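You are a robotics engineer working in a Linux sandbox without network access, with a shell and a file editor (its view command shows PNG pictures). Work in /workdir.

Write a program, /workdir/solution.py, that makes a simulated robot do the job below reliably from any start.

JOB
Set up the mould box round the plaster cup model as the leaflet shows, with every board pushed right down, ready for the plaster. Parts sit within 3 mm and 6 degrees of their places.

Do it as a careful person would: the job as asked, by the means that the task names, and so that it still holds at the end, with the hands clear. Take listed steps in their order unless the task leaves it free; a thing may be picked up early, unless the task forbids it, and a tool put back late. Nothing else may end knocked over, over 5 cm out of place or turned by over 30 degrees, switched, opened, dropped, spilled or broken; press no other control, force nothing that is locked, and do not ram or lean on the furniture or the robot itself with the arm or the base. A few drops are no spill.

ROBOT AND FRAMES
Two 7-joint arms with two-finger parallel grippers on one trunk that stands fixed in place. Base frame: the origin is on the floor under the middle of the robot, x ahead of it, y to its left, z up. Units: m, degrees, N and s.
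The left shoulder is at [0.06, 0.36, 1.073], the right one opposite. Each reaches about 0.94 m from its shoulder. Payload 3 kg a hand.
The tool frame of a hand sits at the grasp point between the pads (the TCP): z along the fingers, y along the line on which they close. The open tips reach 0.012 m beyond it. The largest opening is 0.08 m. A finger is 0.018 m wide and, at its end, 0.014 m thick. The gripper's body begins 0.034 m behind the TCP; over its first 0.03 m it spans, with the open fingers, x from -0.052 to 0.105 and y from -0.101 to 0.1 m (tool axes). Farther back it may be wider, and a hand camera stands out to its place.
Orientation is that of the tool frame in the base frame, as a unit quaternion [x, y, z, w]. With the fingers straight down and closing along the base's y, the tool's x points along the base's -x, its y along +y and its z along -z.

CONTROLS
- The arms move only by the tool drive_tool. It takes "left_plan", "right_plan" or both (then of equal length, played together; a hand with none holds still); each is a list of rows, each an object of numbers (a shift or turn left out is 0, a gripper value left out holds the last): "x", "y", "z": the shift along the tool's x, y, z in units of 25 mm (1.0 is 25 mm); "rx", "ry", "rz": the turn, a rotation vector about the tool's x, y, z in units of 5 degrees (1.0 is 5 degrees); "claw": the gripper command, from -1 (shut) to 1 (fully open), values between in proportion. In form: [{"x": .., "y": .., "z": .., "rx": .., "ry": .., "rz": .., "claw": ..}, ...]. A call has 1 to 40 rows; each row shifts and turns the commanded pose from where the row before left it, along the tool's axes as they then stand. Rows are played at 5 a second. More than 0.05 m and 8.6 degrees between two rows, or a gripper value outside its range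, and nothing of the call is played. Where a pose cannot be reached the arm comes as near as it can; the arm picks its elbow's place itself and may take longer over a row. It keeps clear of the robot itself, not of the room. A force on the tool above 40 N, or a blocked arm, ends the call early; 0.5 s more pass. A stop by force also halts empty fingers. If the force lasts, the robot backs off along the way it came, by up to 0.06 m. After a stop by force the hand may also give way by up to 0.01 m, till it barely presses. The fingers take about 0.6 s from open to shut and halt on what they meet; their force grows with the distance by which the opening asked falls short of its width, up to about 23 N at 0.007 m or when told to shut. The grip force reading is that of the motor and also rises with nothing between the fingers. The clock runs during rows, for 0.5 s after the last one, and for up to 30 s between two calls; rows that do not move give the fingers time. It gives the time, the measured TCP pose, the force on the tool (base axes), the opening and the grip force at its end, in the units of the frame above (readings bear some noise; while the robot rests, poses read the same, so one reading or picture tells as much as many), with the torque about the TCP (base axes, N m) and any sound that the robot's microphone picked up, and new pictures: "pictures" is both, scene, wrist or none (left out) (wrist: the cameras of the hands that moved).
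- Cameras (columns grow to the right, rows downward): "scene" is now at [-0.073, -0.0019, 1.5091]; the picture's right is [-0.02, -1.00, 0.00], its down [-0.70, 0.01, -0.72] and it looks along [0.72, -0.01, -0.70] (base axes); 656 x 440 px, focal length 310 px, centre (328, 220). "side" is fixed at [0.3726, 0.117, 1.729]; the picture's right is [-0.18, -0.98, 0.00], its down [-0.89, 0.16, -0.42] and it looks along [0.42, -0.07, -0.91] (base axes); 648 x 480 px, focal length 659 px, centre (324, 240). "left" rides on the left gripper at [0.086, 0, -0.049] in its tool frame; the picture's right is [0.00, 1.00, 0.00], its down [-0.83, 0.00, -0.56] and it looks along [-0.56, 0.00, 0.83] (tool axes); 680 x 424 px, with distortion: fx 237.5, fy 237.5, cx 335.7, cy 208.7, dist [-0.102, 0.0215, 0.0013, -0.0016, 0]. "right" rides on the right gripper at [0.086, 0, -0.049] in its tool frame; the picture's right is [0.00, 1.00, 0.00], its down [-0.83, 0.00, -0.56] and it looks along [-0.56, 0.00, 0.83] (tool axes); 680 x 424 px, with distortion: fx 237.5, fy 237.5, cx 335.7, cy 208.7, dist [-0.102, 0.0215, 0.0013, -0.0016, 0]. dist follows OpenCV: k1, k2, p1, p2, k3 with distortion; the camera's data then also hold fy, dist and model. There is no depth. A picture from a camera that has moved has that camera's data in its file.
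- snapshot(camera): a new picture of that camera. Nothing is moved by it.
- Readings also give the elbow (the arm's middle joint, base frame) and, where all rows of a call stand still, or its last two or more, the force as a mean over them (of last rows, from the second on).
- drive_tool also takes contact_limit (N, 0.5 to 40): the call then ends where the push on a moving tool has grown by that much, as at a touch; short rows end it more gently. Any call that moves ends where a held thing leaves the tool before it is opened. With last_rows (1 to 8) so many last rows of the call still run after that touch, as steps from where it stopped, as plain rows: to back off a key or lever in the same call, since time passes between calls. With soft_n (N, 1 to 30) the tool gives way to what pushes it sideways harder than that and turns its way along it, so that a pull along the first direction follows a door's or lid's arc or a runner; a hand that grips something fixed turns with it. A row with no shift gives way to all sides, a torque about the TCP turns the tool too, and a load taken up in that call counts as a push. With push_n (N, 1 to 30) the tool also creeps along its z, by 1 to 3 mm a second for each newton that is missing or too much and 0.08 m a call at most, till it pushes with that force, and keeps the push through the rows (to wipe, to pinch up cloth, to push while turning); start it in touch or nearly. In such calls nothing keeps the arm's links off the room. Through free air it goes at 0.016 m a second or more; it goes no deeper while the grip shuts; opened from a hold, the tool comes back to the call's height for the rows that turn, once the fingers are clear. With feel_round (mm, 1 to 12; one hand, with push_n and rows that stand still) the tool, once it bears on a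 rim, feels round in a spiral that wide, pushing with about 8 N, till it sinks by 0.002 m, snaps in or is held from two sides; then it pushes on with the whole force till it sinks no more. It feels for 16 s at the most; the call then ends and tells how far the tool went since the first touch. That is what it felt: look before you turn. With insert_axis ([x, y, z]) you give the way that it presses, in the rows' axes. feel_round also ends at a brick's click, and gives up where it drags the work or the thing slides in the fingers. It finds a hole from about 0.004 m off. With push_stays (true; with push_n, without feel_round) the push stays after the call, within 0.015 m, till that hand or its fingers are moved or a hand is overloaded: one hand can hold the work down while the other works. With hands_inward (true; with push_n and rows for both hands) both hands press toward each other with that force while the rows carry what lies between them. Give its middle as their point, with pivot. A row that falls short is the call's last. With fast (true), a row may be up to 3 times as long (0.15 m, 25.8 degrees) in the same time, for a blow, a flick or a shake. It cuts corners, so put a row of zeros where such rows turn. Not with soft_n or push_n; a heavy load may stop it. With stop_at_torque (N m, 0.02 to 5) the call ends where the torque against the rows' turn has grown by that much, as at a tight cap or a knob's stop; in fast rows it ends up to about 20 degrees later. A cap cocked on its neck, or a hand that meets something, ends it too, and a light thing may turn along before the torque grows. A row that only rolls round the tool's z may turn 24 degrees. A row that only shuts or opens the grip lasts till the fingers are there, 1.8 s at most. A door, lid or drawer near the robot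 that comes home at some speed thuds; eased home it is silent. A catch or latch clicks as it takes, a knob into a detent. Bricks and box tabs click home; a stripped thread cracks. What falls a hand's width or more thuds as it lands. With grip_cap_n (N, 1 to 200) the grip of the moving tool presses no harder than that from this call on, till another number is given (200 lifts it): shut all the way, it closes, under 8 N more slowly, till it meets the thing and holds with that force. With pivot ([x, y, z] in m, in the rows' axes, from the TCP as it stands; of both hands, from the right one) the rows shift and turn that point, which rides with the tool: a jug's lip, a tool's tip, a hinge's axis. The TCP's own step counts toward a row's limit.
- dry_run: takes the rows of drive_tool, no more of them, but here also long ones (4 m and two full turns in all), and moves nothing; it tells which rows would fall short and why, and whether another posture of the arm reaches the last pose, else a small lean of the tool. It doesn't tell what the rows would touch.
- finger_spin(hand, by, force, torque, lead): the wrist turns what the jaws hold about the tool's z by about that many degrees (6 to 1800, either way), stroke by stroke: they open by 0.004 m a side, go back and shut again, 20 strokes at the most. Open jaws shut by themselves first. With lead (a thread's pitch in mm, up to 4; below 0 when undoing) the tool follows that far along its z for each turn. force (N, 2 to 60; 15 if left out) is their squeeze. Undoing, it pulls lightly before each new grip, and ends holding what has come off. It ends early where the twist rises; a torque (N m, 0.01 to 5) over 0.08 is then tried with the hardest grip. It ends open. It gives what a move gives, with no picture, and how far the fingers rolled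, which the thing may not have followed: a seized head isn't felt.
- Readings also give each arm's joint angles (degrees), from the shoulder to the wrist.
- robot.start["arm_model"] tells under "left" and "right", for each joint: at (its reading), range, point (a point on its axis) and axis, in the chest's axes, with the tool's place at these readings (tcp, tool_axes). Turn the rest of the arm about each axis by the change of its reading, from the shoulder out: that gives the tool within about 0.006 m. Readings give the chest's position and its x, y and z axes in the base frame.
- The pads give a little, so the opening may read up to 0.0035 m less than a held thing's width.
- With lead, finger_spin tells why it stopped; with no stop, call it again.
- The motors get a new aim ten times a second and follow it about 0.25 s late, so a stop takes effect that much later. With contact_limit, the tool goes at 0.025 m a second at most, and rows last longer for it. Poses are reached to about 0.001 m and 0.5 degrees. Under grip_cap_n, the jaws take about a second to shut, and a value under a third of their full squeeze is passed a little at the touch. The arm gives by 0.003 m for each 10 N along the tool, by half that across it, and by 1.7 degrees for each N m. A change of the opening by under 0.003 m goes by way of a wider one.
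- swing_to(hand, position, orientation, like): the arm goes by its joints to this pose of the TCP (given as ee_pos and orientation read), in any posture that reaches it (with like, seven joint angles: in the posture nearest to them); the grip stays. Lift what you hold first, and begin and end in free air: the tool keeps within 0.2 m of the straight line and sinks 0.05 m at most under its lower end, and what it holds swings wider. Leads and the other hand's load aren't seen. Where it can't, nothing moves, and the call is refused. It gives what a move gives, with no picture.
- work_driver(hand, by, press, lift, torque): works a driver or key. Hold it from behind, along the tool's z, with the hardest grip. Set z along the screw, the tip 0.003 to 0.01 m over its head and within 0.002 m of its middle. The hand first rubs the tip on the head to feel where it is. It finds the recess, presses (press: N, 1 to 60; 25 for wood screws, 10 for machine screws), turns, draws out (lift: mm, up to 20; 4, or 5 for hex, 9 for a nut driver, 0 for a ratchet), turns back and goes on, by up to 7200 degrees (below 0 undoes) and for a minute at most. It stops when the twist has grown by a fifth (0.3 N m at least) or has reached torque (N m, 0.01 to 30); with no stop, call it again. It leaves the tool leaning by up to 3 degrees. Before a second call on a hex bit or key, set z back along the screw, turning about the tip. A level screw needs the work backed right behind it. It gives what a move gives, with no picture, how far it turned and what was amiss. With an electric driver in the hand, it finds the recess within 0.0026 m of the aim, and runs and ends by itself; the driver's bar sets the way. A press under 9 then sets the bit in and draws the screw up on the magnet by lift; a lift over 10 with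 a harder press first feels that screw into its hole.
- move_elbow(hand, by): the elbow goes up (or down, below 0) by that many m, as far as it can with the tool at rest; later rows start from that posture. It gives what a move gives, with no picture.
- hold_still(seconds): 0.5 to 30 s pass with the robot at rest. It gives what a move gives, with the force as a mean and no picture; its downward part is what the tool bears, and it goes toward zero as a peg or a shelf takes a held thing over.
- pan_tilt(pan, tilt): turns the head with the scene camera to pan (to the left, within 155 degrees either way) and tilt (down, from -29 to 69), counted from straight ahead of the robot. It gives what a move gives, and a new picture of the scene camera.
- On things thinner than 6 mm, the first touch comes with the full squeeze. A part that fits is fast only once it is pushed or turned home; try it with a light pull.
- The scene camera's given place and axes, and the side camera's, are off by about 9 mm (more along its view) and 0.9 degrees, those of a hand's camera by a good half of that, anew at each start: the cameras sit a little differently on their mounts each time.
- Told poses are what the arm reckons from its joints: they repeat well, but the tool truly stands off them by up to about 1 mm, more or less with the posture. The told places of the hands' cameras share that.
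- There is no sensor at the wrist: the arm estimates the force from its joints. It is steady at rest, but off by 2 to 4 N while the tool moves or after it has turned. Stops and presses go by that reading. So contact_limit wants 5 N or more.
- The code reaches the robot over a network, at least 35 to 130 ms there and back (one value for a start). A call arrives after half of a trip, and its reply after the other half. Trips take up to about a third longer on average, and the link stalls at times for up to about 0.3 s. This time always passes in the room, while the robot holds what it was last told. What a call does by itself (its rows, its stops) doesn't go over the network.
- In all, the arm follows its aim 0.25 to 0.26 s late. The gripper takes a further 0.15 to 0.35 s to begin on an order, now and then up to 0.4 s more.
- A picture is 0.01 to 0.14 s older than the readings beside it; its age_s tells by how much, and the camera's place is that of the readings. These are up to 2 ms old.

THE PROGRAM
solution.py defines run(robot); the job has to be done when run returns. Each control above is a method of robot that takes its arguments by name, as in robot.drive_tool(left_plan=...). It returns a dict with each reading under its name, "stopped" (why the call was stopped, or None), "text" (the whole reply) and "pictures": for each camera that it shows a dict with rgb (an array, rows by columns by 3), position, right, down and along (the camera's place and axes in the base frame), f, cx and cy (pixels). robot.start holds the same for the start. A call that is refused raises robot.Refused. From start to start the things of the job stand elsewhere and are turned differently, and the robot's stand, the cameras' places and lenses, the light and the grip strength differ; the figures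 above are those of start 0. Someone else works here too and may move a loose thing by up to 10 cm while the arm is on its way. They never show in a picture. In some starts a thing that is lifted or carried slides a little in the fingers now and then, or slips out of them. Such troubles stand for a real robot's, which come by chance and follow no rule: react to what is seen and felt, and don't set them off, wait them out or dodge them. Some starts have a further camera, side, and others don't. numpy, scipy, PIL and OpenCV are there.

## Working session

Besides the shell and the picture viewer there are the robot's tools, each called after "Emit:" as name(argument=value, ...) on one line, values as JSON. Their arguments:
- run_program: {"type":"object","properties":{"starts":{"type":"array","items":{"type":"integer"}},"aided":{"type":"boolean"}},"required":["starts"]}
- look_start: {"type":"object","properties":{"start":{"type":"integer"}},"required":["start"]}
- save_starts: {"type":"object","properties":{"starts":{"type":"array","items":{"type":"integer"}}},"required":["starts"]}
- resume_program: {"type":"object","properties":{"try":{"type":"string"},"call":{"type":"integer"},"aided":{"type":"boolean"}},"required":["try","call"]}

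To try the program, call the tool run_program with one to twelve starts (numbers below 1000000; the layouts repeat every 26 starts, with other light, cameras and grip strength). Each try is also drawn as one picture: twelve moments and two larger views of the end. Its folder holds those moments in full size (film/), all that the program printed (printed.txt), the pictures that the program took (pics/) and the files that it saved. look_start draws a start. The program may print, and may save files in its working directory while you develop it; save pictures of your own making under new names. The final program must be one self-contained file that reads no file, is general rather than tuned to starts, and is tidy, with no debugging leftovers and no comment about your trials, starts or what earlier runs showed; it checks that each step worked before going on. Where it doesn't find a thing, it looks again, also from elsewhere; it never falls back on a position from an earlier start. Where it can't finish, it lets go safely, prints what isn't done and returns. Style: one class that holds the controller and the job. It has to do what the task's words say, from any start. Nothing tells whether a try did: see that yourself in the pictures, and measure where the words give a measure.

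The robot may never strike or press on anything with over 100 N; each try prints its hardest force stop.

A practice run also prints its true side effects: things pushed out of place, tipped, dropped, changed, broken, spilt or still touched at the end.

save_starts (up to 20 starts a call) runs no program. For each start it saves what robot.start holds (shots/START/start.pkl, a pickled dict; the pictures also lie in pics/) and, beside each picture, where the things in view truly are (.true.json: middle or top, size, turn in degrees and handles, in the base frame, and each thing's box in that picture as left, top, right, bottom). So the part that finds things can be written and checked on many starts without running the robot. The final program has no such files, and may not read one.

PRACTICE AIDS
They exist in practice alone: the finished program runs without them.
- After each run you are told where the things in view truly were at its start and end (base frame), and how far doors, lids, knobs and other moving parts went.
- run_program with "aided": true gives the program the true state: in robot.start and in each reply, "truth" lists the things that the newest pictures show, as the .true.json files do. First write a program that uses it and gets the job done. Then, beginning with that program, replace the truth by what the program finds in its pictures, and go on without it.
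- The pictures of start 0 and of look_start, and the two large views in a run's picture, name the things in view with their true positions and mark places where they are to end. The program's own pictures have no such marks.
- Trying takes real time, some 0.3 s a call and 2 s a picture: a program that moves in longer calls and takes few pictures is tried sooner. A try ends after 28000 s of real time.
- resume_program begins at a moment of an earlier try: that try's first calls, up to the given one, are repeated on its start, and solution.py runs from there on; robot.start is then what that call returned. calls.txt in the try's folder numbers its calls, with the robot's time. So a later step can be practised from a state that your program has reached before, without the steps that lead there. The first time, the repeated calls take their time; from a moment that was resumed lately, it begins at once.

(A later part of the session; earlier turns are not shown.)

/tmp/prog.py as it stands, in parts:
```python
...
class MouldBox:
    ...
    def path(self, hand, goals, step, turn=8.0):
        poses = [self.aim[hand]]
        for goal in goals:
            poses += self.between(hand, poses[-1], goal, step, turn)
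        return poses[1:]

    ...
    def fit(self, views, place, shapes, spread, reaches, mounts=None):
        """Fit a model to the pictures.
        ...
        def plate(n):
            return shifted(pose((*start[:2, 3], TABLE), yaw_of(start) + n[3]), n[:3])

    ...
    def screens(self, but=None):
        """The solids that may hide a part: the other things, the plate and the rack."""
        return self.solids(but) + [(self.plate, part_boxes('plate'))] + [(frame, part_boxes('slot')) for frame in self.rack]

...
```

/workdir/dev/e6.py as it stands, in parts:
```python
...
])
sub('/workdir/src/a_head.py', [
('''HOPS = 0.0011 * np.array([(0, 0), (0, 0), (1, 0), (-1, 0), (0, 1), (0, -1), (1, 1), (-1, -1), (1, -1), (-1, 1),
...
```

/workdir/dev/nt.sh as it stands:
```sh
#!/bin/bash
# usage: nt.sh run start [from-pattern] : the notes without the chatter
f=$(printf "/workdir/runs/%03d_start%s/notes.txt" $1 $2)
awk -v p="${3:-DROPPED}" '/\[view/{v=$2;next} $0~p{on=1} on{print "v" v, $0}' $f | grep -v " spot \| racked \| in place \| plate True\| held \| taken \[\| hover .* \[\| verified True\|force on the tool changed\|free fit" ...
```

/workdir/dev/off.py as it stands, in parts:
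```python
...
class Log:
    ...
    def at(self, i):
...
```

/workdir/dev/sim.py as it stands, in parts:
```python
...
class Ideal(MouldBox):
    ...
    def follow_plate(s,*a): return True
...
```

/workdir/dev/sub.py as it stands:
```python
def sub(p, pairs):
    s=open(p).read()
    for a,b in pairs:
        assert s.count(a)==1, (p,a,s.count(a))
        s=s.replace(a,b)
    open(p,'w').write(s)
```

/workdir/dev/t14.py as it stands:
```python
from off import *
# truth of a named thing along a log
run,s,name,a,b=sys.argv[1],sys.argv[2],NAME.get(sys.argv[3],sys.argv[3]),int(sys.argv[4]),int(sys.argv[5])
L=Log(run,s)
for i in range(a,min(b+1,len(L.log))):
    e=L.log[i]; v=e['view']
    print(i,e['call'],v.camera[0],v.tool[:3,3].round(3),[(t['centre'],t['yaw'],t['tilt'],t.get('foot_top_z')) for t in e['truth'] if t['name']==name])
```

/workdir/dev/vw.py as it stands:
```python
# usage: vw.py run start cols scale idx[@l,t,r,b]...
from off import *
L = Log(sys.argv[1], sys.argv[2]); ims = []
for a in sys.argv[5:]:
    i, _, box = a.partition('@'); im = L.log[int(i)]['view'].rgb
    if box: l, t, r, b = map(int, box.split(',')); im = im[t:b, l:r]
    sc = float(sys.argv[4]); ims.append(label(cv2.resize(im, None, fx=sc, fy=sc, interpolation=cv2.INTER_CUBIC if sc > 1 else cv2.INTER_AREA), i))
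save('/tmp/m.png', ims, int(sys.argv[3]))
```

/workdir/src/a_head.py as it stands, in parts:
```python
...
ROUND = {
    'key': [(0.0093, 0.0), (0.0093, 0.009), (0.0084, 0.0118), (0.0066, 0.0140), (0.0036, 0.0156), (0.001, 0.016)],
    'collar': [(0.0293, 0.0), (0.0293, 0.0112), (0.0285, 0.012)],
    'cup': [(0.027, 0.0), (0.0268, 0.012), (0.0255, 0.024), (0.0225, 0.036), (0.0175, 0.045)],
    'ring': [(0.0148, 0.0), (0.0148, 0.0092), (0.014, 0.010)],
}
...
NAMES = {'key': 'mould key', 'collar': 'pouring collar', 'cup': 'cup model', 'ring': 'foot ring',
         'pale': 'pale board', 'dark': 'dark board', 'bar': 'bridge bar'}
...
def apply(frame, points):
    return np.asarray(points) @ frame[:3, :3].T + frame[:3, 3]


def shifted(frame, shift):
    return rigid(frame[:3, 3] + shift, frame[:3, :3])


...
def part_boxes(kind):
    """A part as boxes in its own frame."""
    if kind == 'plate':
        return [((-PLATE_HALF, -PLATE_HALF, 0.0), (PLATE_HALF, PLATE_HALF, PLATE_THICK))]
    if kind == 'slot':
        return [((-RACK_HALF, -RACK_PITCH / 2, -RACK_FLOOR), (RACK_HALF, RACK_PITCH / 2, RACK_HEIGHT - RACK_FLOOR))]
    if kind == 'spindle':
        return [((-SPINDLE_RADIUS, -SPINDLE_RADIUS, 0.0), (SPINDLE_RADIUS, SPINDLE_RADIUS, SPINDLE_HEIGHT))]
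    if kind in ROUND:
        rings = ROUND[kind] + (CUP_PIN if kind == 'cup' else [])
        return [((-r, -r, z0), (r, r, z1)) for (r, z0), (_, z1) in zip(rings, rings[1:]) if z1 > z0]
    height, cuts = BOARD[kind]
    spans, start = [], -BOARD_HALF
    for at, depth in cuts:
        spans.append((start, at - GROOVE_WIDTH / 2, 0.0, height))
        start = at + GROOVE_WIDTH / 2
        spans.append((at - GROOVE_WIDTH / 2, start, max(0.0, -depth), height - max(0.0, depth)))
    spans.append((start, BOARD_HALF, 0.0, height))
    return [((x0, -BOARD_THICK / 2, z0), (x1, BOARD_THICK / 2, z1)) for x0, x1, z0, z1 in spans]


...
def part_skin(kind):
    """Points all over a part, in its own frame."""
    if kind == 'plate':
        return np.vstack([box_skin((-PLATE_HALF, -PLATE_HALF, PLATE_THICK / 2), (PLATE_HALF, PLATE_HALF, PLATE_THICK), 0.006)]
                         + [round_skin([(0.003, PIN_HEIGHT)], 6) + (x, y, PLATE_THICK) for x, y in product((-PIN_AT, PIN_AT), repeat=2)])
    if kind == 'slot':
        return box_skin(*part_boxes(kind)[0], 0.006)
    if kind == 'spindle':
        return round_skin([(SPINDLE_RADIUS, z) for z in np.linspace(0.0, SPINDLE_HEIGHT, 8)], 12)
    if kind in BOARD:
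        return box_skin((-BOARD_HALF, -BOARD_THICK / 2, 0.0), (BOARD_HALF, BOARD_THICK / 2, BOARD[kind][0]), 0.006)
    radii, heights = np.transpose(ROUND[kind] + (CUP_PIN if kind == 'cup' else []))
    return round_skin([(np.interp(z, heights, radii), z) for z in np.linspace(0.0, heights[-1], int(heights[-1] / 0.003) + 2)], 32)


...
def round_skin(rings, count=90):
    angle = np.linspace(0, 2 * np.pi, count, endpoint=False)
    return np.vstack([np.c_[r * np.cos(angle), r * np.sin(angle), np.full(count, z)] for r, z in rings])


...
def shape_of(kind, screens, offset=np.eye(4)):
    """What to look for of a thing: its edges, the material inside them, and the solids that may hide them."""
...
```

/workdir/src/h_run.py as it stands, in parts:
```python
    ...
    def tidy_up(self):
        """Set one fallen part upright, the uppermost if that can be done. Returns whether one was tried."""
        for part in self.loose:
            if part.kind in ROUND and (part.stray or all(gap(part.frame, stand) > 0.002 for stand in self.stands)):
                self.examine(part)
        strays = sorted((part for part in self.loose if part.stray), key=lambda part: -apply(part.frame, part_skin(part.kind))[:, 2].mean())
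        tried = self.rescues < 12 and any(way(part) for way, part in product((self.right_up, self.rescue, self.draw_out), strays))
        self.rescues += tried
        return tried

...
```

```bash
cd /workdir/dev && ./nt.sh 20 163 | grep -v "elbow\|PUSH\|grasp\|stray fits\|approached" | cut -c1-200 | head -100
```

```text
v26 131 167.2 DROPPED key 4 10 [0.776 0.158 0.832]
v31 146 185.1 survey {} [0.746 0.092] [('key', ([0.677, 0.215, 0.756]), ([ 0.024, -0.022, -0.999]))]
v34 156 215.9 EXAMINED key 3 (0.992, 127, ([0.794, 0.197, 0.748]), ([-0.009, -0.036, 0.999]))
v37 166 235.6 EXAMINED key 3 (0.951, 99, ([0.679 , 0.216, 0.748 ]), ([ 0.102, 0.046, -0.993]))
v37 169 244.7 RESCUE key ('left', 9.974, 0.031, ([-0.002 , -0.001, -0.006]), ([-0.273, -0.381, -0.882]))
v39 175 258.5 inspected 1.000 91 [-0.000 -0.000 -0.000 -0.038 -0.046 -0.001] 0.001
v39 178 263.9 onward False
v44 193 283.6 survey {} [0.746 0.093] [('key', ([0.680, 0.218, 0.749]), ([-0.637, -0.251, 0.728]))]
v47 204 317.7 EXAMINED key 3 (0.752, 76, ([0.678, 0.216, 0.753]), ([-0.040, -0.003, 0.999]))
v47 204 317.7 STEP key ('left', 0.737, ([-0. , 0. , 0.014]), 7.016e-15)
v53 225 352.5 STEP key ('left', 2.260, ([-0.000, 0. , 0.015]), 9.999)
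v56 238 371.6 DROPPED key 3 17 [0.825 0.162 0.834]
v61 253 389.0 survey {'key': 1} [0.746 0.093] [('key', ([0.678, 0.218 , 0.748]), ([-0.439 , 0.026, 0.898]))]
v66 266 432.1 survey {'key': 1} [0.746 0.095 ] []
v71 277 474.1 survey {} [0.747 0.094] [('key', ([0.680, 0.219, 0.749]), ([-0.520, -0.409, 0.749])), ('key', ([0.847, 0.149, 0.753]), ([ 0.738, 0.508, -0.443]))]
v74 290 527.7 EXAMINED key 3 (0.808, 80, ([0.678, 0.216, 0.753]), ([-0.056, -0.074, 0.995]))
v77 300 547.6 EXAMINED key 3 (1.0, 89, ([0.854, 0.152, 0.749]), ([0.676, 0.736, 0.009]))
v77 303 559.0 RESCUE key ('left', 0.052, 0.031, ([0. , 0. , 0.014]), ([ 0.056, 0.074, -0.995]))
v79 309 570.5 inspected 0.966 87 [-0.000 0.000 0.001 -0.029 -0.030 -0.006] 0.001
v79 312 576.1 onward False
v84 327 594.8 survey {} [0.746 0.093] [('key', ([0.676 , 0.208, 0.750]), ([-0.445 , -0.869, 0.214]))]
v87 337 633.0 EXAMINED key 3 (0.171, 18, ([0.854, 0.154, 0.754]), ([0.197, 0.980, 0.000]))
v90 347 654.3 EXAMINED key 3 (0.971, 101, ([0.679, 0.216, 0.747]), ([ 0.048, 0.156, -0.986]))
v90 352 668.4 RESCUE key ('left', 6.501, 0.031, ([-0.002 , 0.005, -0.001]), ([-0.207, -0.676 , -0.707]))
v92 358 679.3 inspected 0.963 79 [ 0.000 -0.000 0.000 0.064 0.035 0.010] 0.001
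v92 361 684.5 onward False
v97 376 702.8 survey {} [0.746 0.093] [('key', ([0.682, 0.215, 0.750]), ([ 0.652, -0.612, 0.446]))]
v100 386 736.3 EXAMINED key 3 (0.975, 120, ([0.890, 0.093, 0.747]), ([ 0.140, 0.089, -0.986]))
v103 396 756.3 EXAMINED collar 3 (0.954, 126, ([0.643, 0.230, 0.746]), ([0.000, 0.001, 1. ]))
v106 406 772.2 EXAMINED key 3 (0.808, 80, ([0.679 , 0.215, 0.753]), ([-0.023, -0.124, 0.992 ]))
v106 409 781.5 RESCUE key ('left', 0.656, 0.031, ([0.000, 0.003, 0.017 ]), ([-0.082, -0.534, -0.841]))
v108 415 793.2 inspected 1.000 80 [-0. -0.000 0.002 -0.002 0.175 0.032] 0.003
v108 419 800.2 shut 0.016 [-1.2 -1.6 2.6]
v108 420 803.5 lifted 0.016 [ 0.4 0.9 -0.5]
v108 420 803.5 onward (False, ([0.742, 0.259, 0.79 ]))
v108 425 813.0 set down [ 0.000 -0.000 -0.009]
v113 440 831.4 survey {} [0.746 0.093] []
v116 450 856.0 EXAMINED key 3 (0.984, 126, ([0.890, 0.093, 0.747]), ([ 0.125 , 0.115, -0.985]))
v119 459 874.8 EXAMINED key 3 (0.972, 140, ([0.741, 0.258 , 0.747]), ([ 0.107, 0.143, -0.983]))
v119 463 885.1 RESCUE key ('left', 6.352, 0.031, ([-0.001 , -0.002, -0.002]), ([-0.281, -0.375, -0.882]))
v121 470 898.0 inspected 1.000 96 [ 0.000 -0.000 -0.000 0.005 -0.001 -0.011] 0.000
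v121 474 904.6 shut 0.017 [-2.1 1. 1.7]
v121 475 907.9 lifted 0.000 [ 0.5 1. -1.7]
v121 475 907.9 onward False
v126 491 929.2 survey {} [0.746 0.093] []
v129 501 954.5 EXAMINED key 3 (0.976, 124, ([0.890, 0.093, 0.747]), ([ 0.131 , 0.076, -0.988]))
v132 510 974.8 EXAMINED key 3 (0.986, 142, ([0.764, 0.280, 0.748]), ([-0.437, -0.200, -0.876]))
v132 514 986.6 RESCUE key ('left', 5.607, 0.031, ([ 0.008, -0.004, -0.002]), ([ 0.643 , 0.294, -0.707]))
v134 521 999.9 inspected 0.989 95 [ 0.000 -0.000 -0. 0.015 0.024 -0.074] 0.001
v134 524 1006.0 shut 0.016 [-1.4 0.7 -0.2]
v134 525 1009.4 lifted 0.016 [ 0.7 -1.8 -2. ]
v134 525 1009.4 onward (False, ([0.755, 0.263, 0.799]))
v134 532 1024.8 set down [-0.000 0.000 -0.000]
v139 546 1041.7 survey {} [0.745 0.093] []
v142 556 1068.8 EXAMINED key 3 (0.984, 124, ([0.890, 0.093, 0.747]), ([ 0.140, 0.087, -0.986]))
v145 565 1089.2 EXAMINED key 3 (0.958, 138, ([0.763, 0.259, 0.749]), ([ 0.860, -0.506, 0.050]))
v148 576 1111.6 EXAMINED collar 3 (0.944, 136, ([0.643, 0.228, 0.746]), ([ 0.005 , -0.002, 1. ]))
v148 580 1117.3 RESCUE key ('left', 3.072, 0.031, ([-0.006, -0.000, 0.006 ]), ([-0.223 , 0.131, -0.965]))
v150 585 1128.6 inspected 1.000 96 [-0.000 -0.000 0.000 0.015 0.017 0.050] 0.000
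v150 589 1135.5 shut 0.017 [0.4 0.5 2.1]
v150 590 1138.9 lifted 0.017 [ 0. 0.7 -1. ]
v150 590 1138.9 onward (False, ([0.719, 0.244, 0.796]))
v150 595 1150.5 set down [ 0.000 -0.000 -0.000]
v155 610 1168.7 survey {} [0.746 0.093] []
v158 620 1194.7 EXAMINED key 3 (0.983, 121, ([0.890, 0.093, 0.747]), ([ 0.132, 0.088, -0.987]))
v161 629 1214.7 EXAMINED key 3 (0.986, 142, ([0.719, 0.242, 0.748]), ([-0.026, -0.014, 0.999]))
v161 632 1223.2 RESCUE key ('left', 13.397, 0.031, ([-0.000, 0.001, -0.006]), ([ 0.448, -0.222, -0.866]))
v163 639 1236.8 inspected 1.000 96 [ 0.001 0.000 -0.001 -0.116 0.236 -0.258 ] 0.003
v163 643 1243.5 shut 0.017 [-1.6 0.1 -0.8]
v163 644 1246.8 lifted 0.016 [ 1.6 -1.3 1.1]
v163 644 1246.8 onward (False, ([0.780, 0.245, 0.803]))
v163 652 1263.2 set down [-0.000 0.000 -0.005]
v168 667 1281.9 survey {} [0.746 0.093] []
v171 677 1312.1 EXAMINED key 3 (0.993, 143, ([0.787, 0.233, 0.748]), ([-0.120, -0.044, -0.991]))
v171 682 1324.9 RESCUE key ('left', 7.371, 0.031, ([ 0.001, -0.000, -0.001]), ([ 0.227, 0.082, -0.970]))
v173 687 1334.3 inspected 1.000 96 [-0.000 -0.000 0.000 0.009 -0.008 0.052] 0.001
v173 691 1340.9 shut 0.017 [-0.8 -2.1 -0.5]
v173 692 1344.3 lifted 0.017 [ 1.8 1.6 -3.4]
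v173 692 1344.3 onward (False, ([ 0.656 , -0.104, 0.802]))
v173 698 1360.1 set down [-0.000 0.001 0.000]
v178 714 1381.3 survey {} [0.746 0.093 ] []
v181 725 1416.0 EXAMINED key 3 (0.979, 141, ([ 0.676, -0.095, 0.748]), ([-0.492, 0.017, -0.87 ]))
v181 728 1427.7 RESCUE key ('right', 5.193, 0.031, ([-0.002, -0.004, -0.001]), ([ 0.469, -0.016, -0.882]))
v183 733 1436.9 inspected 0.968 93 [ 0.000 0.000 -0. 0.003 0.015 -0.014] 0.000
v183 739 1445.8 shut 0.017 [-0.1 0.4 1.6]
v183 740 1449.1 lifted 0.017 [ 1.2 -1. -1. ]
v183 740 1449.1 onward (False, ([ 0.662, -0.092, 0.8 ]))
v183 747 1464.5 set down [-0.000 -0.000 0.000]
v188 762 1484.6 survey {} [0.747 0.095] []
v191 772 1515.5 EXAMINED key 3 (0.993, 143, ([ 0.665, -0.1 , 0.749]), ([-0.153, -0.988, 0.003]))
v194 786 1546.3 EXAMINED cup 3 (0.812, 234, ([0.617, 0.101, 0.766]), ([-0.003, -0.002, 1. ]))
v197 796 1586.3 EXAMINED ring 3 (0.979, 141, ([0.624, 0.010, 0.745]), ([ 0.023, -0.023, 0.999]))
v197 800 1592.3 RESCUE key ('left', 7.080, 0.031, ([-0.008, -0.003, 0.007]), ([ 0.659, 0.255, -0.707]))
v199 808 1608.3 inspected 1.000 96 [ 0.000 -0.001 0.001 -0.004 0.058 -0.020] 0.002
v199 812 1615.2 shut 0.015 [ 1.9 -0.6 1.4]
v199 813 1618.6 lifted 0.015 [-1.1 -0.2 -1. ]
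v199 813 1618.6 onward (False, ([0.775, 0.236, 0.798]))
v199 821 1636.5 set down [0.000 0.000 0.003]
v204 836 1654.7 survey {} [0.746 0.092] []
v207 846 1687.8 EXAMINED key 3 (1.0, 144, ([0.775, 0.240, 0.749]), ([ 0.935 , 0.354, -0.006 ]))
```

```bash
cd /workdir/dev && python3 vw.py 20 200 3 1 91 92 93 94 95 100 && cp /tmp/m.png /tmp/m1.png; python3 t14.py 20 200 cup 88 100 | head -20
```

```text
88 552 r [0.7   0.066 0.879] [([0.699, 0.066, 0.766], -157.0, 0, [0.74, 0.792])]
89 556 r [0.7   0.066 0.819] [([0.699, 0.066, 0.766], -157.0, 0, [0.74, 0.792])]
90 561 r [0.7   0.066 0.76 ] [([0.7, 0.066, 0.766], -157.0, 0, [0.74, 0.792])]
91 577 r [ 0.587 -0.262  1.04 ] [([0.681, 0.086, 0.765], 173.0, 155, [0.729, 0.8])]
92 581 r [ 0.421 -0.172  1.041] [([0.681, 0.086, 0.765], 173.0, 155, [0.729, 0.8])]
93 585 r [0.42  0.007 1.04 ] [([0.681, 0.086, 0.765], 173.0, 155, [0.729, 0.801])]
94 589 r [0.587 0.099 1.04 ] [([0.681, 0.086, 0.765], 173.0, 155, [0.729, 0.801])]
95 593 r [ 0.667 -0.092  1.04 ] [([0.681, 0.086, 0.765], 173.0, 155, [0.729, 0.801])]
96 602 l [0.606 0.043 1.041] [([0.681, 0.086, 0.765], 173.0, 155, [0.729, 0.801])]
97 604 l [ 0.47  -0.03   1.041] [([0.681, 0.086, 0.765], 173.0, 155, [0.729, 0.801])]
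98 606 l [ 0.471 -0.084  1.042] [([0.681, 0.086, 0.765], 173.0, 155, [0.729, 0.801])]
99 608 l [ 0.592 -0.132  1.041] [([0.681, 0.086, 0.765], 173.0, 155, [0.729, 0.801])]
100 610 l [ 0.643 -0.072  1.042] [([0.681, 0.086, 0.765], 173.0, 155, [0.729, 0.801])]
```

View /tmp/m1.png

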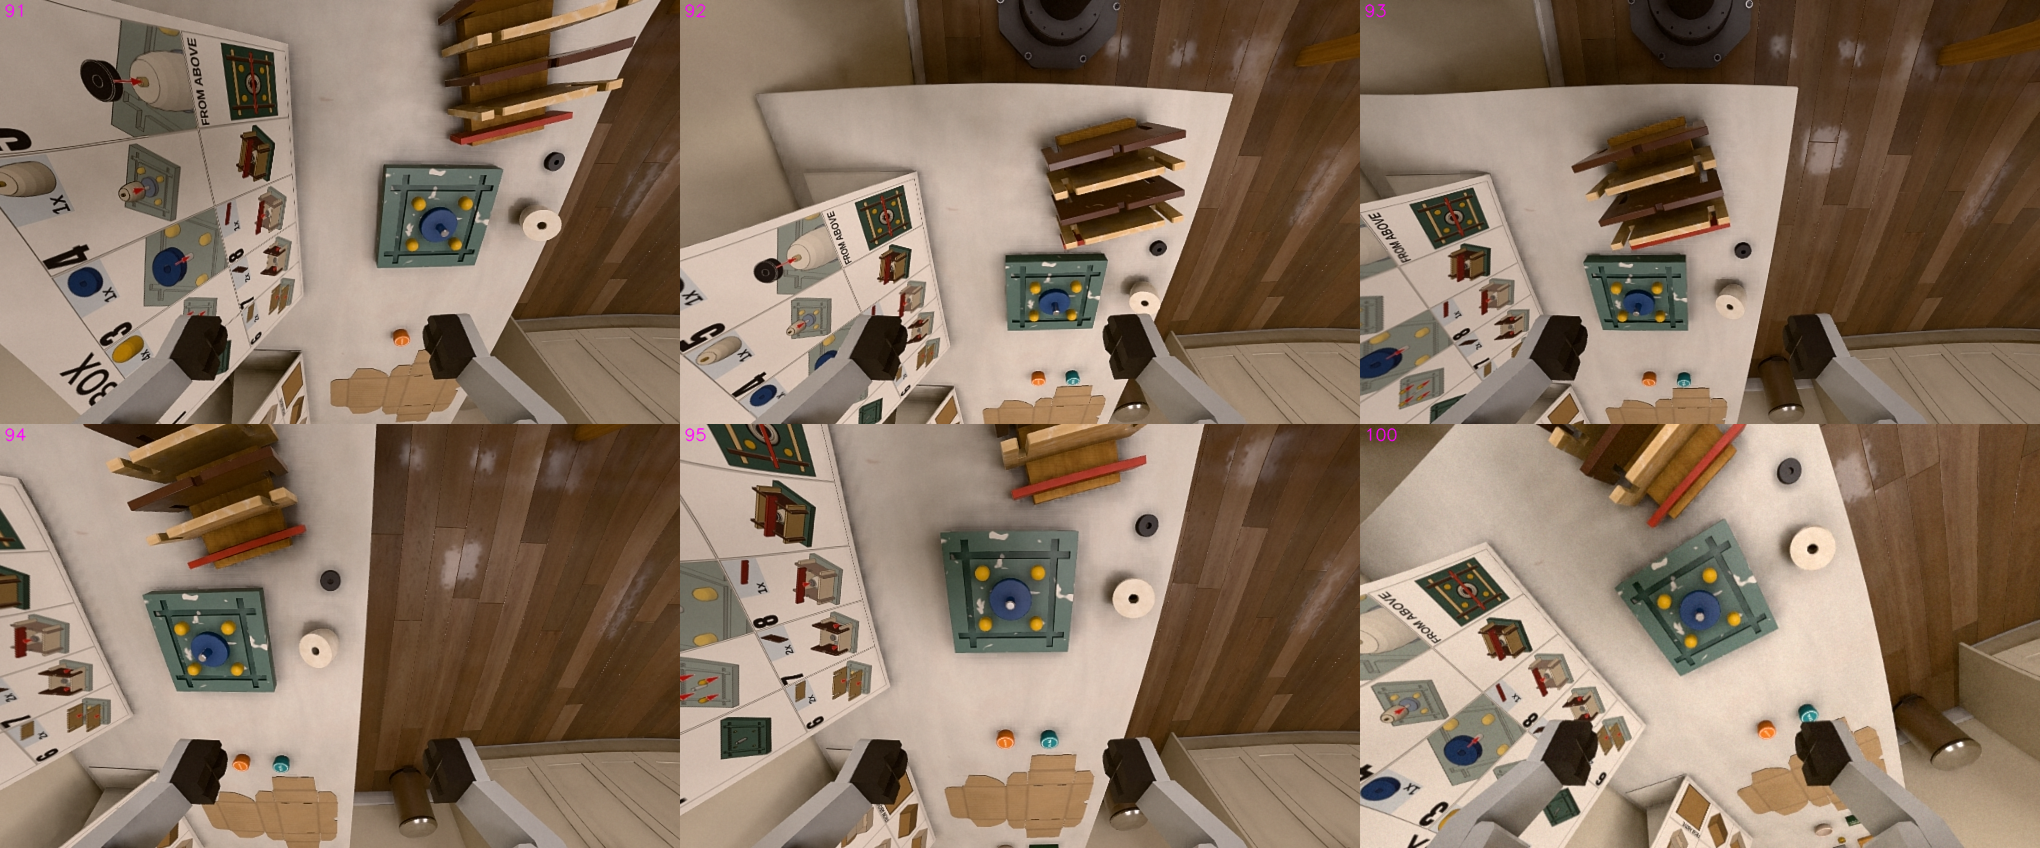

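```bash
cd /workdir/dev && ./nt.sh 20 163 | grep "approached\|  ! " | cut -c1-200 | head -12; python3 t14.py 20 163 key 35 47 | cut -c1-330; python3 vw.py 20 163 3 2 36@240,80,440,260 38@240,80,440,260 39@240,80,440,260 45@240,80,440,260 46@240,80,440,260 47@240,80,440,260
```

```text
v39 178 263.9 approached [-0.001 -0.001 -0.004] [-0.053 -0.006 0.047]
v79 312 576.1 approached [ 0.000 -0. -0.004 ] [ 0.306 -0.244 -0.032]
v92 361 684.5 approached [-0.002 -0.007 -0.008] [-0.104 -0.108 0.081]
v108 418 799.0 approached [ 0.000 -0.000 -0.001] [-0.022 0.197 0.017]
v121 473 903.5 approached [ 0.000 -0. -0.000] [-0.066 -0.105 0.145 ]
v134 523 1004.7 approached [ 0.000 -0.000 -0.000] [-0.115 0.124 0.048]
v150 588 1134.3 approached [ 0.000 0.000 -0.001] [ 0.145 -0.056 0.025]
v163 642 1242.3 approached [ 0.000 -0.000 0.000] [-0.213 0.034 -0.093 ]
v173 690 1339.9 approached [-0.000 0.000 -0.000] [-0.078 0.106 -0.263 ]
v183 738 1444.6 approached [ 0.000 -0.000 -0.000] [0.198 0.124 0.010]
v199 811 1614.1 approached [-0.000 -0.000 -0.000] [-0.183 0.169 0.147]
v209 858 1716.3 approached [-0.000 0.001 -0.000] [ 0.348 -0.070 -0.173]
35 160 l [0.677 0.216 0.802] [([0.679, 0.218, 0.748], 60.0, 173, [0.738, 0.757]), ([0.784, 0.056, 0.772], -97.0, 0, [0.764, 0.78]), ([0.795, 0.198, 0.748], -49.0, 0, [0.74, 0.756]), ([0.867, 0.199, 0.748], -63.0, 0, [0.74, 0.756])]
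36 163 l [0.678 0.215 0.802] [([0.679, 0.218, 0.748], 60.0, 173, [0.738, 0.757]), ([0.784, 0.056, 0.772], -97.0, 0, [0.764, 0.78]), ([0.795, 0.198, 0.748], -49.0, 0, [0.74, 0.756]), ([0.867, 0.199, 0.748], -63.0, 0, [0.74, 0.756])]
37 166 l [0.678 0.216 0.802] [([0.679, 0.218, 0.748], 60.0, 173, [0.738, 0.757]), ([0.784, 0.056, 0.772], -97.0, 0, [0.764, 0.78]), ([0.795, 0.198, 0.748], -49.0, 0, [0.74, 0.756]), ([0.867, 0.199, 0.748], -63.0, 0, [0.74, 0.756])]
38 173 l [0.731 0.203 0.868] [([0.679, 0.218, 0.748], 60.0, 173, [0.738, 0.757]), ([0.784, 0.056, 0.772], -97.0, 0, [0.764, 0.78]), ([0.795, 0.198, 0.748], -49.0, 0, [0.74, 0.756]), ([0.867, 0.199, 0.748], -63.0, 0, [0.74, 0.756])]
39 175 l [0.691 0.233 0.828] [([0.679, 0.218, 0.748], 60.0, 173, [0.738, 0.757]), ([0.784, 0.056, 0.772], -97.0, 0, [0.764, 0.78]), ([0.795, 0.198, 0.748], -49.0, 0, [0.74, 0.756]), ([0.867, 0.199, 0.748], -63.0, 0, [0.74, 0.756])]
40 185 l [0.682 0.23  1.04 ] [([0.679, 0.218, 0.748], 60.0, 173, [0.738, 0.757]), ([0.784, 0.056, 0.772], -97.0, 0, [0.764, 0.78]), ([0.795, 0.198, 0.748], -49.0, 0, [0.74, 0.756]), ([0.867, 0.199, 0.748], -63.0, 0, [0.74, 0.756])]
41 187 l [0.511 0.139 1.039] [([0.679, 0.218, 0.748], 60.0, 173, [0.738, 0.757]), ([0.784, 0.056, 0.772], -97.0, 0, [0.764, 0.78]), ([0.795, 0.198, 0.748], -49.0, 0, [0.74, 0.756]), ([0.867, 0.199, 0.748], -63.0, 0, [0.74, 0.756])]
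42 189 l [ 0.511 -0.041  1.039] [([0.679, 0.218, 0.748], 60.0, 173, [0.738, 0.757]), ([0.784, 0.056, 0.772], -97.0, 0, [0.764, 0.78]), ([0.795, 0.198, 0.748], -49.0, 0, [0.74, 0.756]), ([0.867, 0.199, 0.748], -63.0, 0, [0.74, 0.756])]
43 191 l [ 0.635 -0.093  1.04 ] [([0.679, 0.218, 0.748], 60.0, 173, [0.738, 0.757]), ([0.784, 0.056, 0.772], -97.0, 0, [0.764, 0.78]), ([0.795, 0.198, 0.748], -49.0, 0, [0.74, 0.756]), ([0.867, 0.199, 0.748], -63.0, 0, [0.74, 0.756])]
44 193 l [0.73  0.073 1.039] [([0.679, 0.218, 0.748], 60.0, 173, [0.738, 0.757]), ([0.784, 0.056, 0.772], -97.0, 0, [0.764, 0.78]), ([0.795, 0.198, 0.748], -49.0, 0, [0.74, 0.756]), ([0.867, 0.199, 0.748], -63.0, 0, [0.74, 0.756])]
45 197 l [0.676 0.216 0.808] [([0.679, 0.218, 0.748], 60.0, 173, [0.738, 0.757]), ([0.784, 0.056, 0.772], -97.0, 0, [0.764, 0.78]), ([0.795, 0.198, 0.748], -49.0, 0, [0.74, 0.756]), ([0.867, 0.199, 0.748], -63.0, 0, [0.74, 0.756])]
46 200 l [0.676 0.215 0.808] [([0.679, 0.218, 0.748], 60.0, 173, [0.738, 0.757]), ([0.784, 0.056, 0.772], -97.0, 0, [0.764, 0.78]), ([0.795, 0.198, 0.748], -49.0, 0, [0.74, 0.756]), ([0.867, 0.199, 0.748], -63.0, 0, [0.74, 0.756])]
47 204 l [0.676 0.215 0.808] [([0.679, 0.218, 0.748], 60.0, 173, [0.738, 0.757]), ([0.784, 0.056, 0.772], -97.0, 0, [0.764, 0.78]), ([0.795, 0.198, 0.748], -49.0, 0, [0.74, 0.756]), ([0.867, 0.199, 0.748], -63.0, 0, [0.74, 0.756])]
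```

View /tmp/m.png

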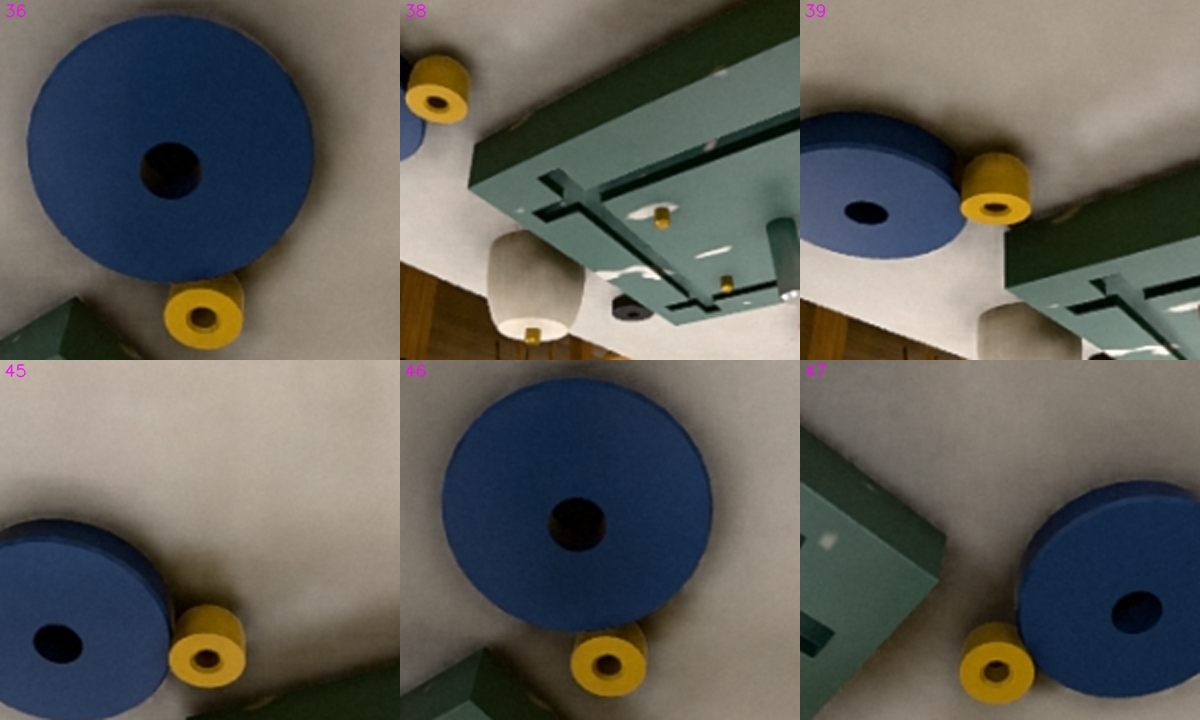

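```bash
cd /workdir && cat > /tmp/ed2.py <<'EOF'
import sys
sys.path.insert(0, '/workdir/dev')
from sub import sub
sub('/workdir/src/a_head.py', [
("""        return [((-r, -r, z0), (r, r, z1)) for (r, z0), (_, z1) in zip(rings, rings[1:]) if z1 > z0]
""", """        return [((-r * x, -r * y, z0), (r * x, r * y, z1)) for (r, z0), (_, z1) in zip(rings, rings[1:]) if z1 > z0
                for x, y in ([(1.0, 0.45), (0.8, 0.8), (0.45, 1.0)] if r > 0.02 else [(1.0, 1.0)])]
"""),
("""    return round_skin([(np.interp(z, heights, radii), z) for z in np.linspace(0.0, heights[-1], int(heights[-1] / 0.003) + 2)], 32)
""", """    side = [(np.interp(z, heights, radii), z) for z in np.linspace(0.0, heights[-1], int(heights[-1] / 0.003) + 2)]
    faces = [(r, z) for rim, z in (ROUND[kind][0], ROUND[kind][-1]) for r in np.arange(rim - 0.01, 0.0, -0.01)]
    return round_skin(side + faces, 32)
"""),
])
sub('/workdir/src/h_run.py', [("self.rescues < 12", "self.rescues < 20")])
EOF
python3 /tmp/ed2.py && cat dev/off.py && cat > dev/t62.py <<'EOF'
# free fits of seated round parts in the survey views
from off import *
import re
run=int(sys.argv[1])
for st in sys.argv[2:]:
    L=Log(run,st); v=None; ends=[]
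    for line in open(f'/workdir/runs/{run:03d}_start{st}/notes.txt'):
        m=re.search(r'\[view (\d+)',line)
        if m: v=int(m[1])
        if ' survey {' in line: ends.append(v)
    for i in ends[1:]:
        m,_=L.at(i); views=[L.log[k]['view'] for k in range(i-4,i+1)]
        for vv in views: vv.colours={}
        m.loose=[]
        m.follow_plate(views[-1]); out=[]
        for s in m.steps:
            if s.done and s.kind in ('key','ring'):
                seat=m.plate@s.seat
                f=m.fit(views,lambda n: shifted(seat,n),[shape_of(s.kind,m.screens(s))],(.004,)*3,(5,3,2))
                tr=[t for t in (L.log[i]['truth'] or []) if t['name'].startswith(NAMES[s.kind])] 
                mid=apply(seat,(0,0,ROUND[s.kind][-1][1]/2))
                err=min([np.linalg.norm(np.array(t['middle'])-mid) for t in tr],default=np.nan)
                out.append('%s %.2f %3d %.1f (%.1f)'%(s.kind,f.share,f.count,1000*np.linalg.norm(f.numbers),1000*err))
        print(st,i,' | '.join(out),flush=True)
EOF
./build.sh dev/tail.py; cd dev; timeout 550 python3 t62.py 20 172 164 165 2>&1 | tail -60
```

```text
import os, sys, pickle, json, glob, time
os.system('cat /workdir/src/*.py > /tmp/prog.py')
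sys.path.insert(0, '/tmp')
from prog import *
np.set_printoptions(precision=4, suppress=True, linewidth=160)
STARTS = [0, 1, 4, 8, 11, 12, 14, 18, 20, 21, 22, 24]
def load(s, run='007'):
    log = pickle.load(open(f'/workdir/runs/{run}_start{s}/log.pkl', 'rb'))
    for v in log['views']: v.colours = {}
    m = MouldBox(Record(start=log['start']))
    return m, log
def truth(s):
    out = {}
    for f in glob.glob(f'/workdir/shots/{s%26}/pics/*.true.json'):
        for t in json.load(open(f))['things']:
            out[(t['name'], tuple(t['centre']))] = t
    return [t for t in out.values() if 'foot_top_z' in t]
def draw(m, view, pts, col=(255, 0, 255), img=None, sc=2):
    if img is None: img = cv2.resize(view.rgb, None, fx=sc, fy=sc, interpolation=cv2.INTER_CUBIC)
    for p in m.project(view, pts):
        q = (p + 0.5) * sc - 0.5
        if abs(q).max() < 1e4: cv2.circle(img, (int(round(q[0])), int(round(q[1]))), 1, col, -1)
    return img
def save(name, imgs, cols=2):
    h = max(i.shape[0] for i in imgs); w = max(i.shape[1] for i in imgs)
    W = np.zeros((h * ((len(imgs) + cols - 1) // cols), w * cols, 3), np.uint8)
    for k, i in enumerate(imgs):
        if i.ndim == 2: i = np.repeat((np.clip(i, 0, 1) * 255).astype(np.uint8)[..., None], 3, 2)
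        W[(k // cols) * h:(k // cols) * h + i.shape[0], (k % cols) * w:(k % cols) * w + i.shape[1]] = i
    cv2.imwrite(name, W[..., ::-1])
def loadcal(s):
    m, log = load(s)
    c = pickle.load(open('/workdir/dev/cal.pkl', 'rb'))[s]
    m.mount, m.white, m.plate = c['mount'], c['white'], c['plate']['left']
    return m, log

NAME = {'key': 'mould key', 'collar': 'pouring collar', 'cup': 'plaster cup model', 'ring': 'foot ring', 'pale': 'pale cottle board', 'dark': 'dark cottle board', 'bar': 'bridge bar'}
def true_parts(s):
    return [Record(kind=k, frame=pose((*t['centre'][:2], t['foot_top_z'][0]), t['yaw'] if k in BOARD else 0), seat=None) for k, n in NAME.items() for t in truth(s) if t['name'] == n]
class Log:
    def __init__(self, run, s):
        d = pickle.load(open(f'/workdir/runs/{int(run):03d}_start{s}/log.pkl', 'rb'))
        self.d, self.log, self.start = d, d['log'], d['start']
    def at(self, i):
        import copy
        e = self.log[i]; m = MouldBox(Record(start=self.start))
        vars(m).update(copy.deepcopy(e['state'])); m.clutter = e['clutter']
        for st in m.steps: st.checked = getattr(st, 'checked', st.done)
        if self.d.get('backdrop') is not None and m.middle is not None:
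            m.table_map = m.grid(m.middle, MAP_HALF, MAP_CELL, TABLE); m.backdrop = self.d['backdrop'] if m.ground is not None else None
        v = copy.copy(e['view']); v.colours = {}
        if v.tool is not None:
            h = v.camera
            m.reading[h + '_ee_pos'] = v.tool[:3, 3]; m.reading[h + '_orientation'] = Rotation.from_matrix(v.tool[:3, :3]).as_quat(); m.reading[h + '_opening'] = v.opening
        return m, v
def label(im, text):
    im = np.ascontiguousarray(im); cv2.putText(im, str(text), (4, 16), cv2.FONT_HERSHEY_SIMPLEX, 0.55, (255, 0, 255), 1, cv2.LINE_AA); return im
def overlay(m, v, kind, frame, solids=(), sc=4, pad=14, reach=2, shapes=None, box=None):
    P = []; im = cv2.resize(v.rgb, None, fx=sc, fy=sc, interpolation=cv2.INTER_CUBIC)
    im = (255 * (im / 255.0) ** 0.7).astype(np.uint8)
    for sh, mat in shapes or [(shape_of(kind, []).edges, shape_of(kind, []).material)]:
        p, tg, o, cr = sh(apply(inverse(frame), m.eye(v))); R = frame[:3, :3].T
        seen, good, px, nrm = m.find_edges(v, frame, (p, tg, o, cr), Record(screens=list(solids), material=mat), reach)
        mp = m.project(v, apply(frame, p)); P.append(mp[seen])
        for q, col in [(q, (255, 0, 255)) for q in mp[seen]] + [(q, (0, 255, 0)) for q in px[good > 0]]:
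            cv2.circle(im, tuple(((q + .5) * sc - .5).round().astype(int).tolist()), 1, col, -1)
    P = np.vstack(P); lo = np.maximum(P.min(0) - pad, 0).astype(int) * sc; hi = (P.max(0) + pad).astype(int) * sc
    if box: lo, hi = np.array(box[:2]) * sc, np.array(box[2:]) * sc
    return im[lo[1]:hi[1], lo[0]:hi[0]]
def upgrade(L, m):
    """give a state from an older log what get_ready now notes"""
    m.random=np.random.default_rng(0); m.table_map=m.grid(m.middle,MAP_HALF,MAP_CELL,TABLE)
    i=next(j for j,e in enumerate(L.log) if e['state']['loose'])
    f,_=L.at(i); f.table_map=m.table_map
    f.note_surroundings([L.at(j)[1] for j in range(i-5,i)])
    m.rack,m.ground,m.backdrop=f.rack,f.ground,f.backdrop
    return f
2155 solution.py
172 24 
Traceback (most recent call last):
  File "/workdir/dev/t62.py", line 22, in <module>
    err=min([np.linalg.norm(np.array(t['middle'])-mid) for t in tr],default=np.nan)
                                     ~^^^^^^^^^^
KeyError: 'middle'
```

```bash
cd /workdir/dev; sed -i "s/t\['middle'\]/t['centre']/" t62.py; timeout 570 python3 t62.py 20 172 164 165 2>&1 | tail -60
```

```text
172 24 
172 53 key 0.99 141 0.5 (0.8) | key 0.98 140 0.8 (0.8) | key 1.00 138 0.5 (1.6)
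172 70 key 1.00 140 0.5 (0.6) | key 0.90 129 1.0 (0.5) | key 0.98 133 0.6 (1.3) | key 1.00 143 0.8 (1.0)
172 80 key 1.00 137 0.8 (0.9) | key 1.00 139 0.7 (0.7) | key 1.00 137 1.1 (1.5) | key 0.86 207 3.7 (4.0)
172 97 key 1.00 142 1.0 (1.0) | key 1.00 141 1.0 (1.2) | key 0.84 114 1.2 (1.4) | key 0.66 159 3.5 (4.9)
172 107 key 1.00 137 0.6 (1.1) | key 1.00 140 0.4 (1.0) | key 0.99 135 0.8 (1.7) | key 0.85 203 4.0 (4.2)
172 124 key 0.96  95 0.7 (0.4) | key 0.96  94 0.6 (0.3) | key 0.99 136 0.5 (1.2) | key 0.83 200 4.4 (4.3)
164 31 key 1.00 143 0.6 (1.0)
164 41 key 1.00 143 0.2 (1.8)
164 64 key 1.00 143 0.5 (1.1) | key 1.00 143 0.5 (0.6) | key 0.99 136 0.7 (1.7)
164 81 key 1.00 144 0.7 (1.6) | key 0.96 137 0.4 (0.9) | key 0.99 137 0.6 (2.3) | key 1.00 139 0.1 (1.4)
164 91 key 1.00 139 0.4 (2.0) | key 1.00 137 0.6 (1.3) | key 0.99 134 0.9 (2.6) | key 1.00 136 1.1 (1.8)
164 108 key 1.00 144 0.7 (1.2) | key 1.00 143 0.8 (0.6) | key 0.99 138 0.6 (1.9) | key 1.00 139 0.6 (1.1)
164 118 key 1.00 136 0.6 (1.8) | key 1.00 138 0.6 (1.0) | key 1.00 136 1.2 (2.6) | key 1.00 138 1.1 (1.7)
164 135 key 0.94 100 0.8 (1.3) | key 1.00 117 0.7 (0.5) | key 0.98 136 0.9 (2.1) | key 1.00 139 0.5 (1.3)
165 24 
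165 61 key 1.00 140 0.9 (0.8) | key 0.99 141 1.2 (1.1) | key 1.00 140 1.2 (0.9)
165 71 key 0.99 142 0.7 (1.1) | key 0.99 142 1.3 (1.5) | key 0.98 137 0.7 (1.2)
165 88 key 0.97 139 0.6 (1.6) | key 0.96 137 1.3 (1.8) | key 0.96 134 0.4 (1.5) | key 0.98 138 0.6 (1.8)
165 105 key 1.00 144 0.3 (1.4) | key 0.99 143 1.0 (1.6) | key 0.99 139 0.3 (1.2) | key 1.00 141 0.4 (1.6)
165 124 key 0.96 108 0.6 (1.9) | key 0.94  92 1.3 (2.0) | key 0.97 134 0.7 (0.8) | key 0.98 133 0.9 (1.0)
```

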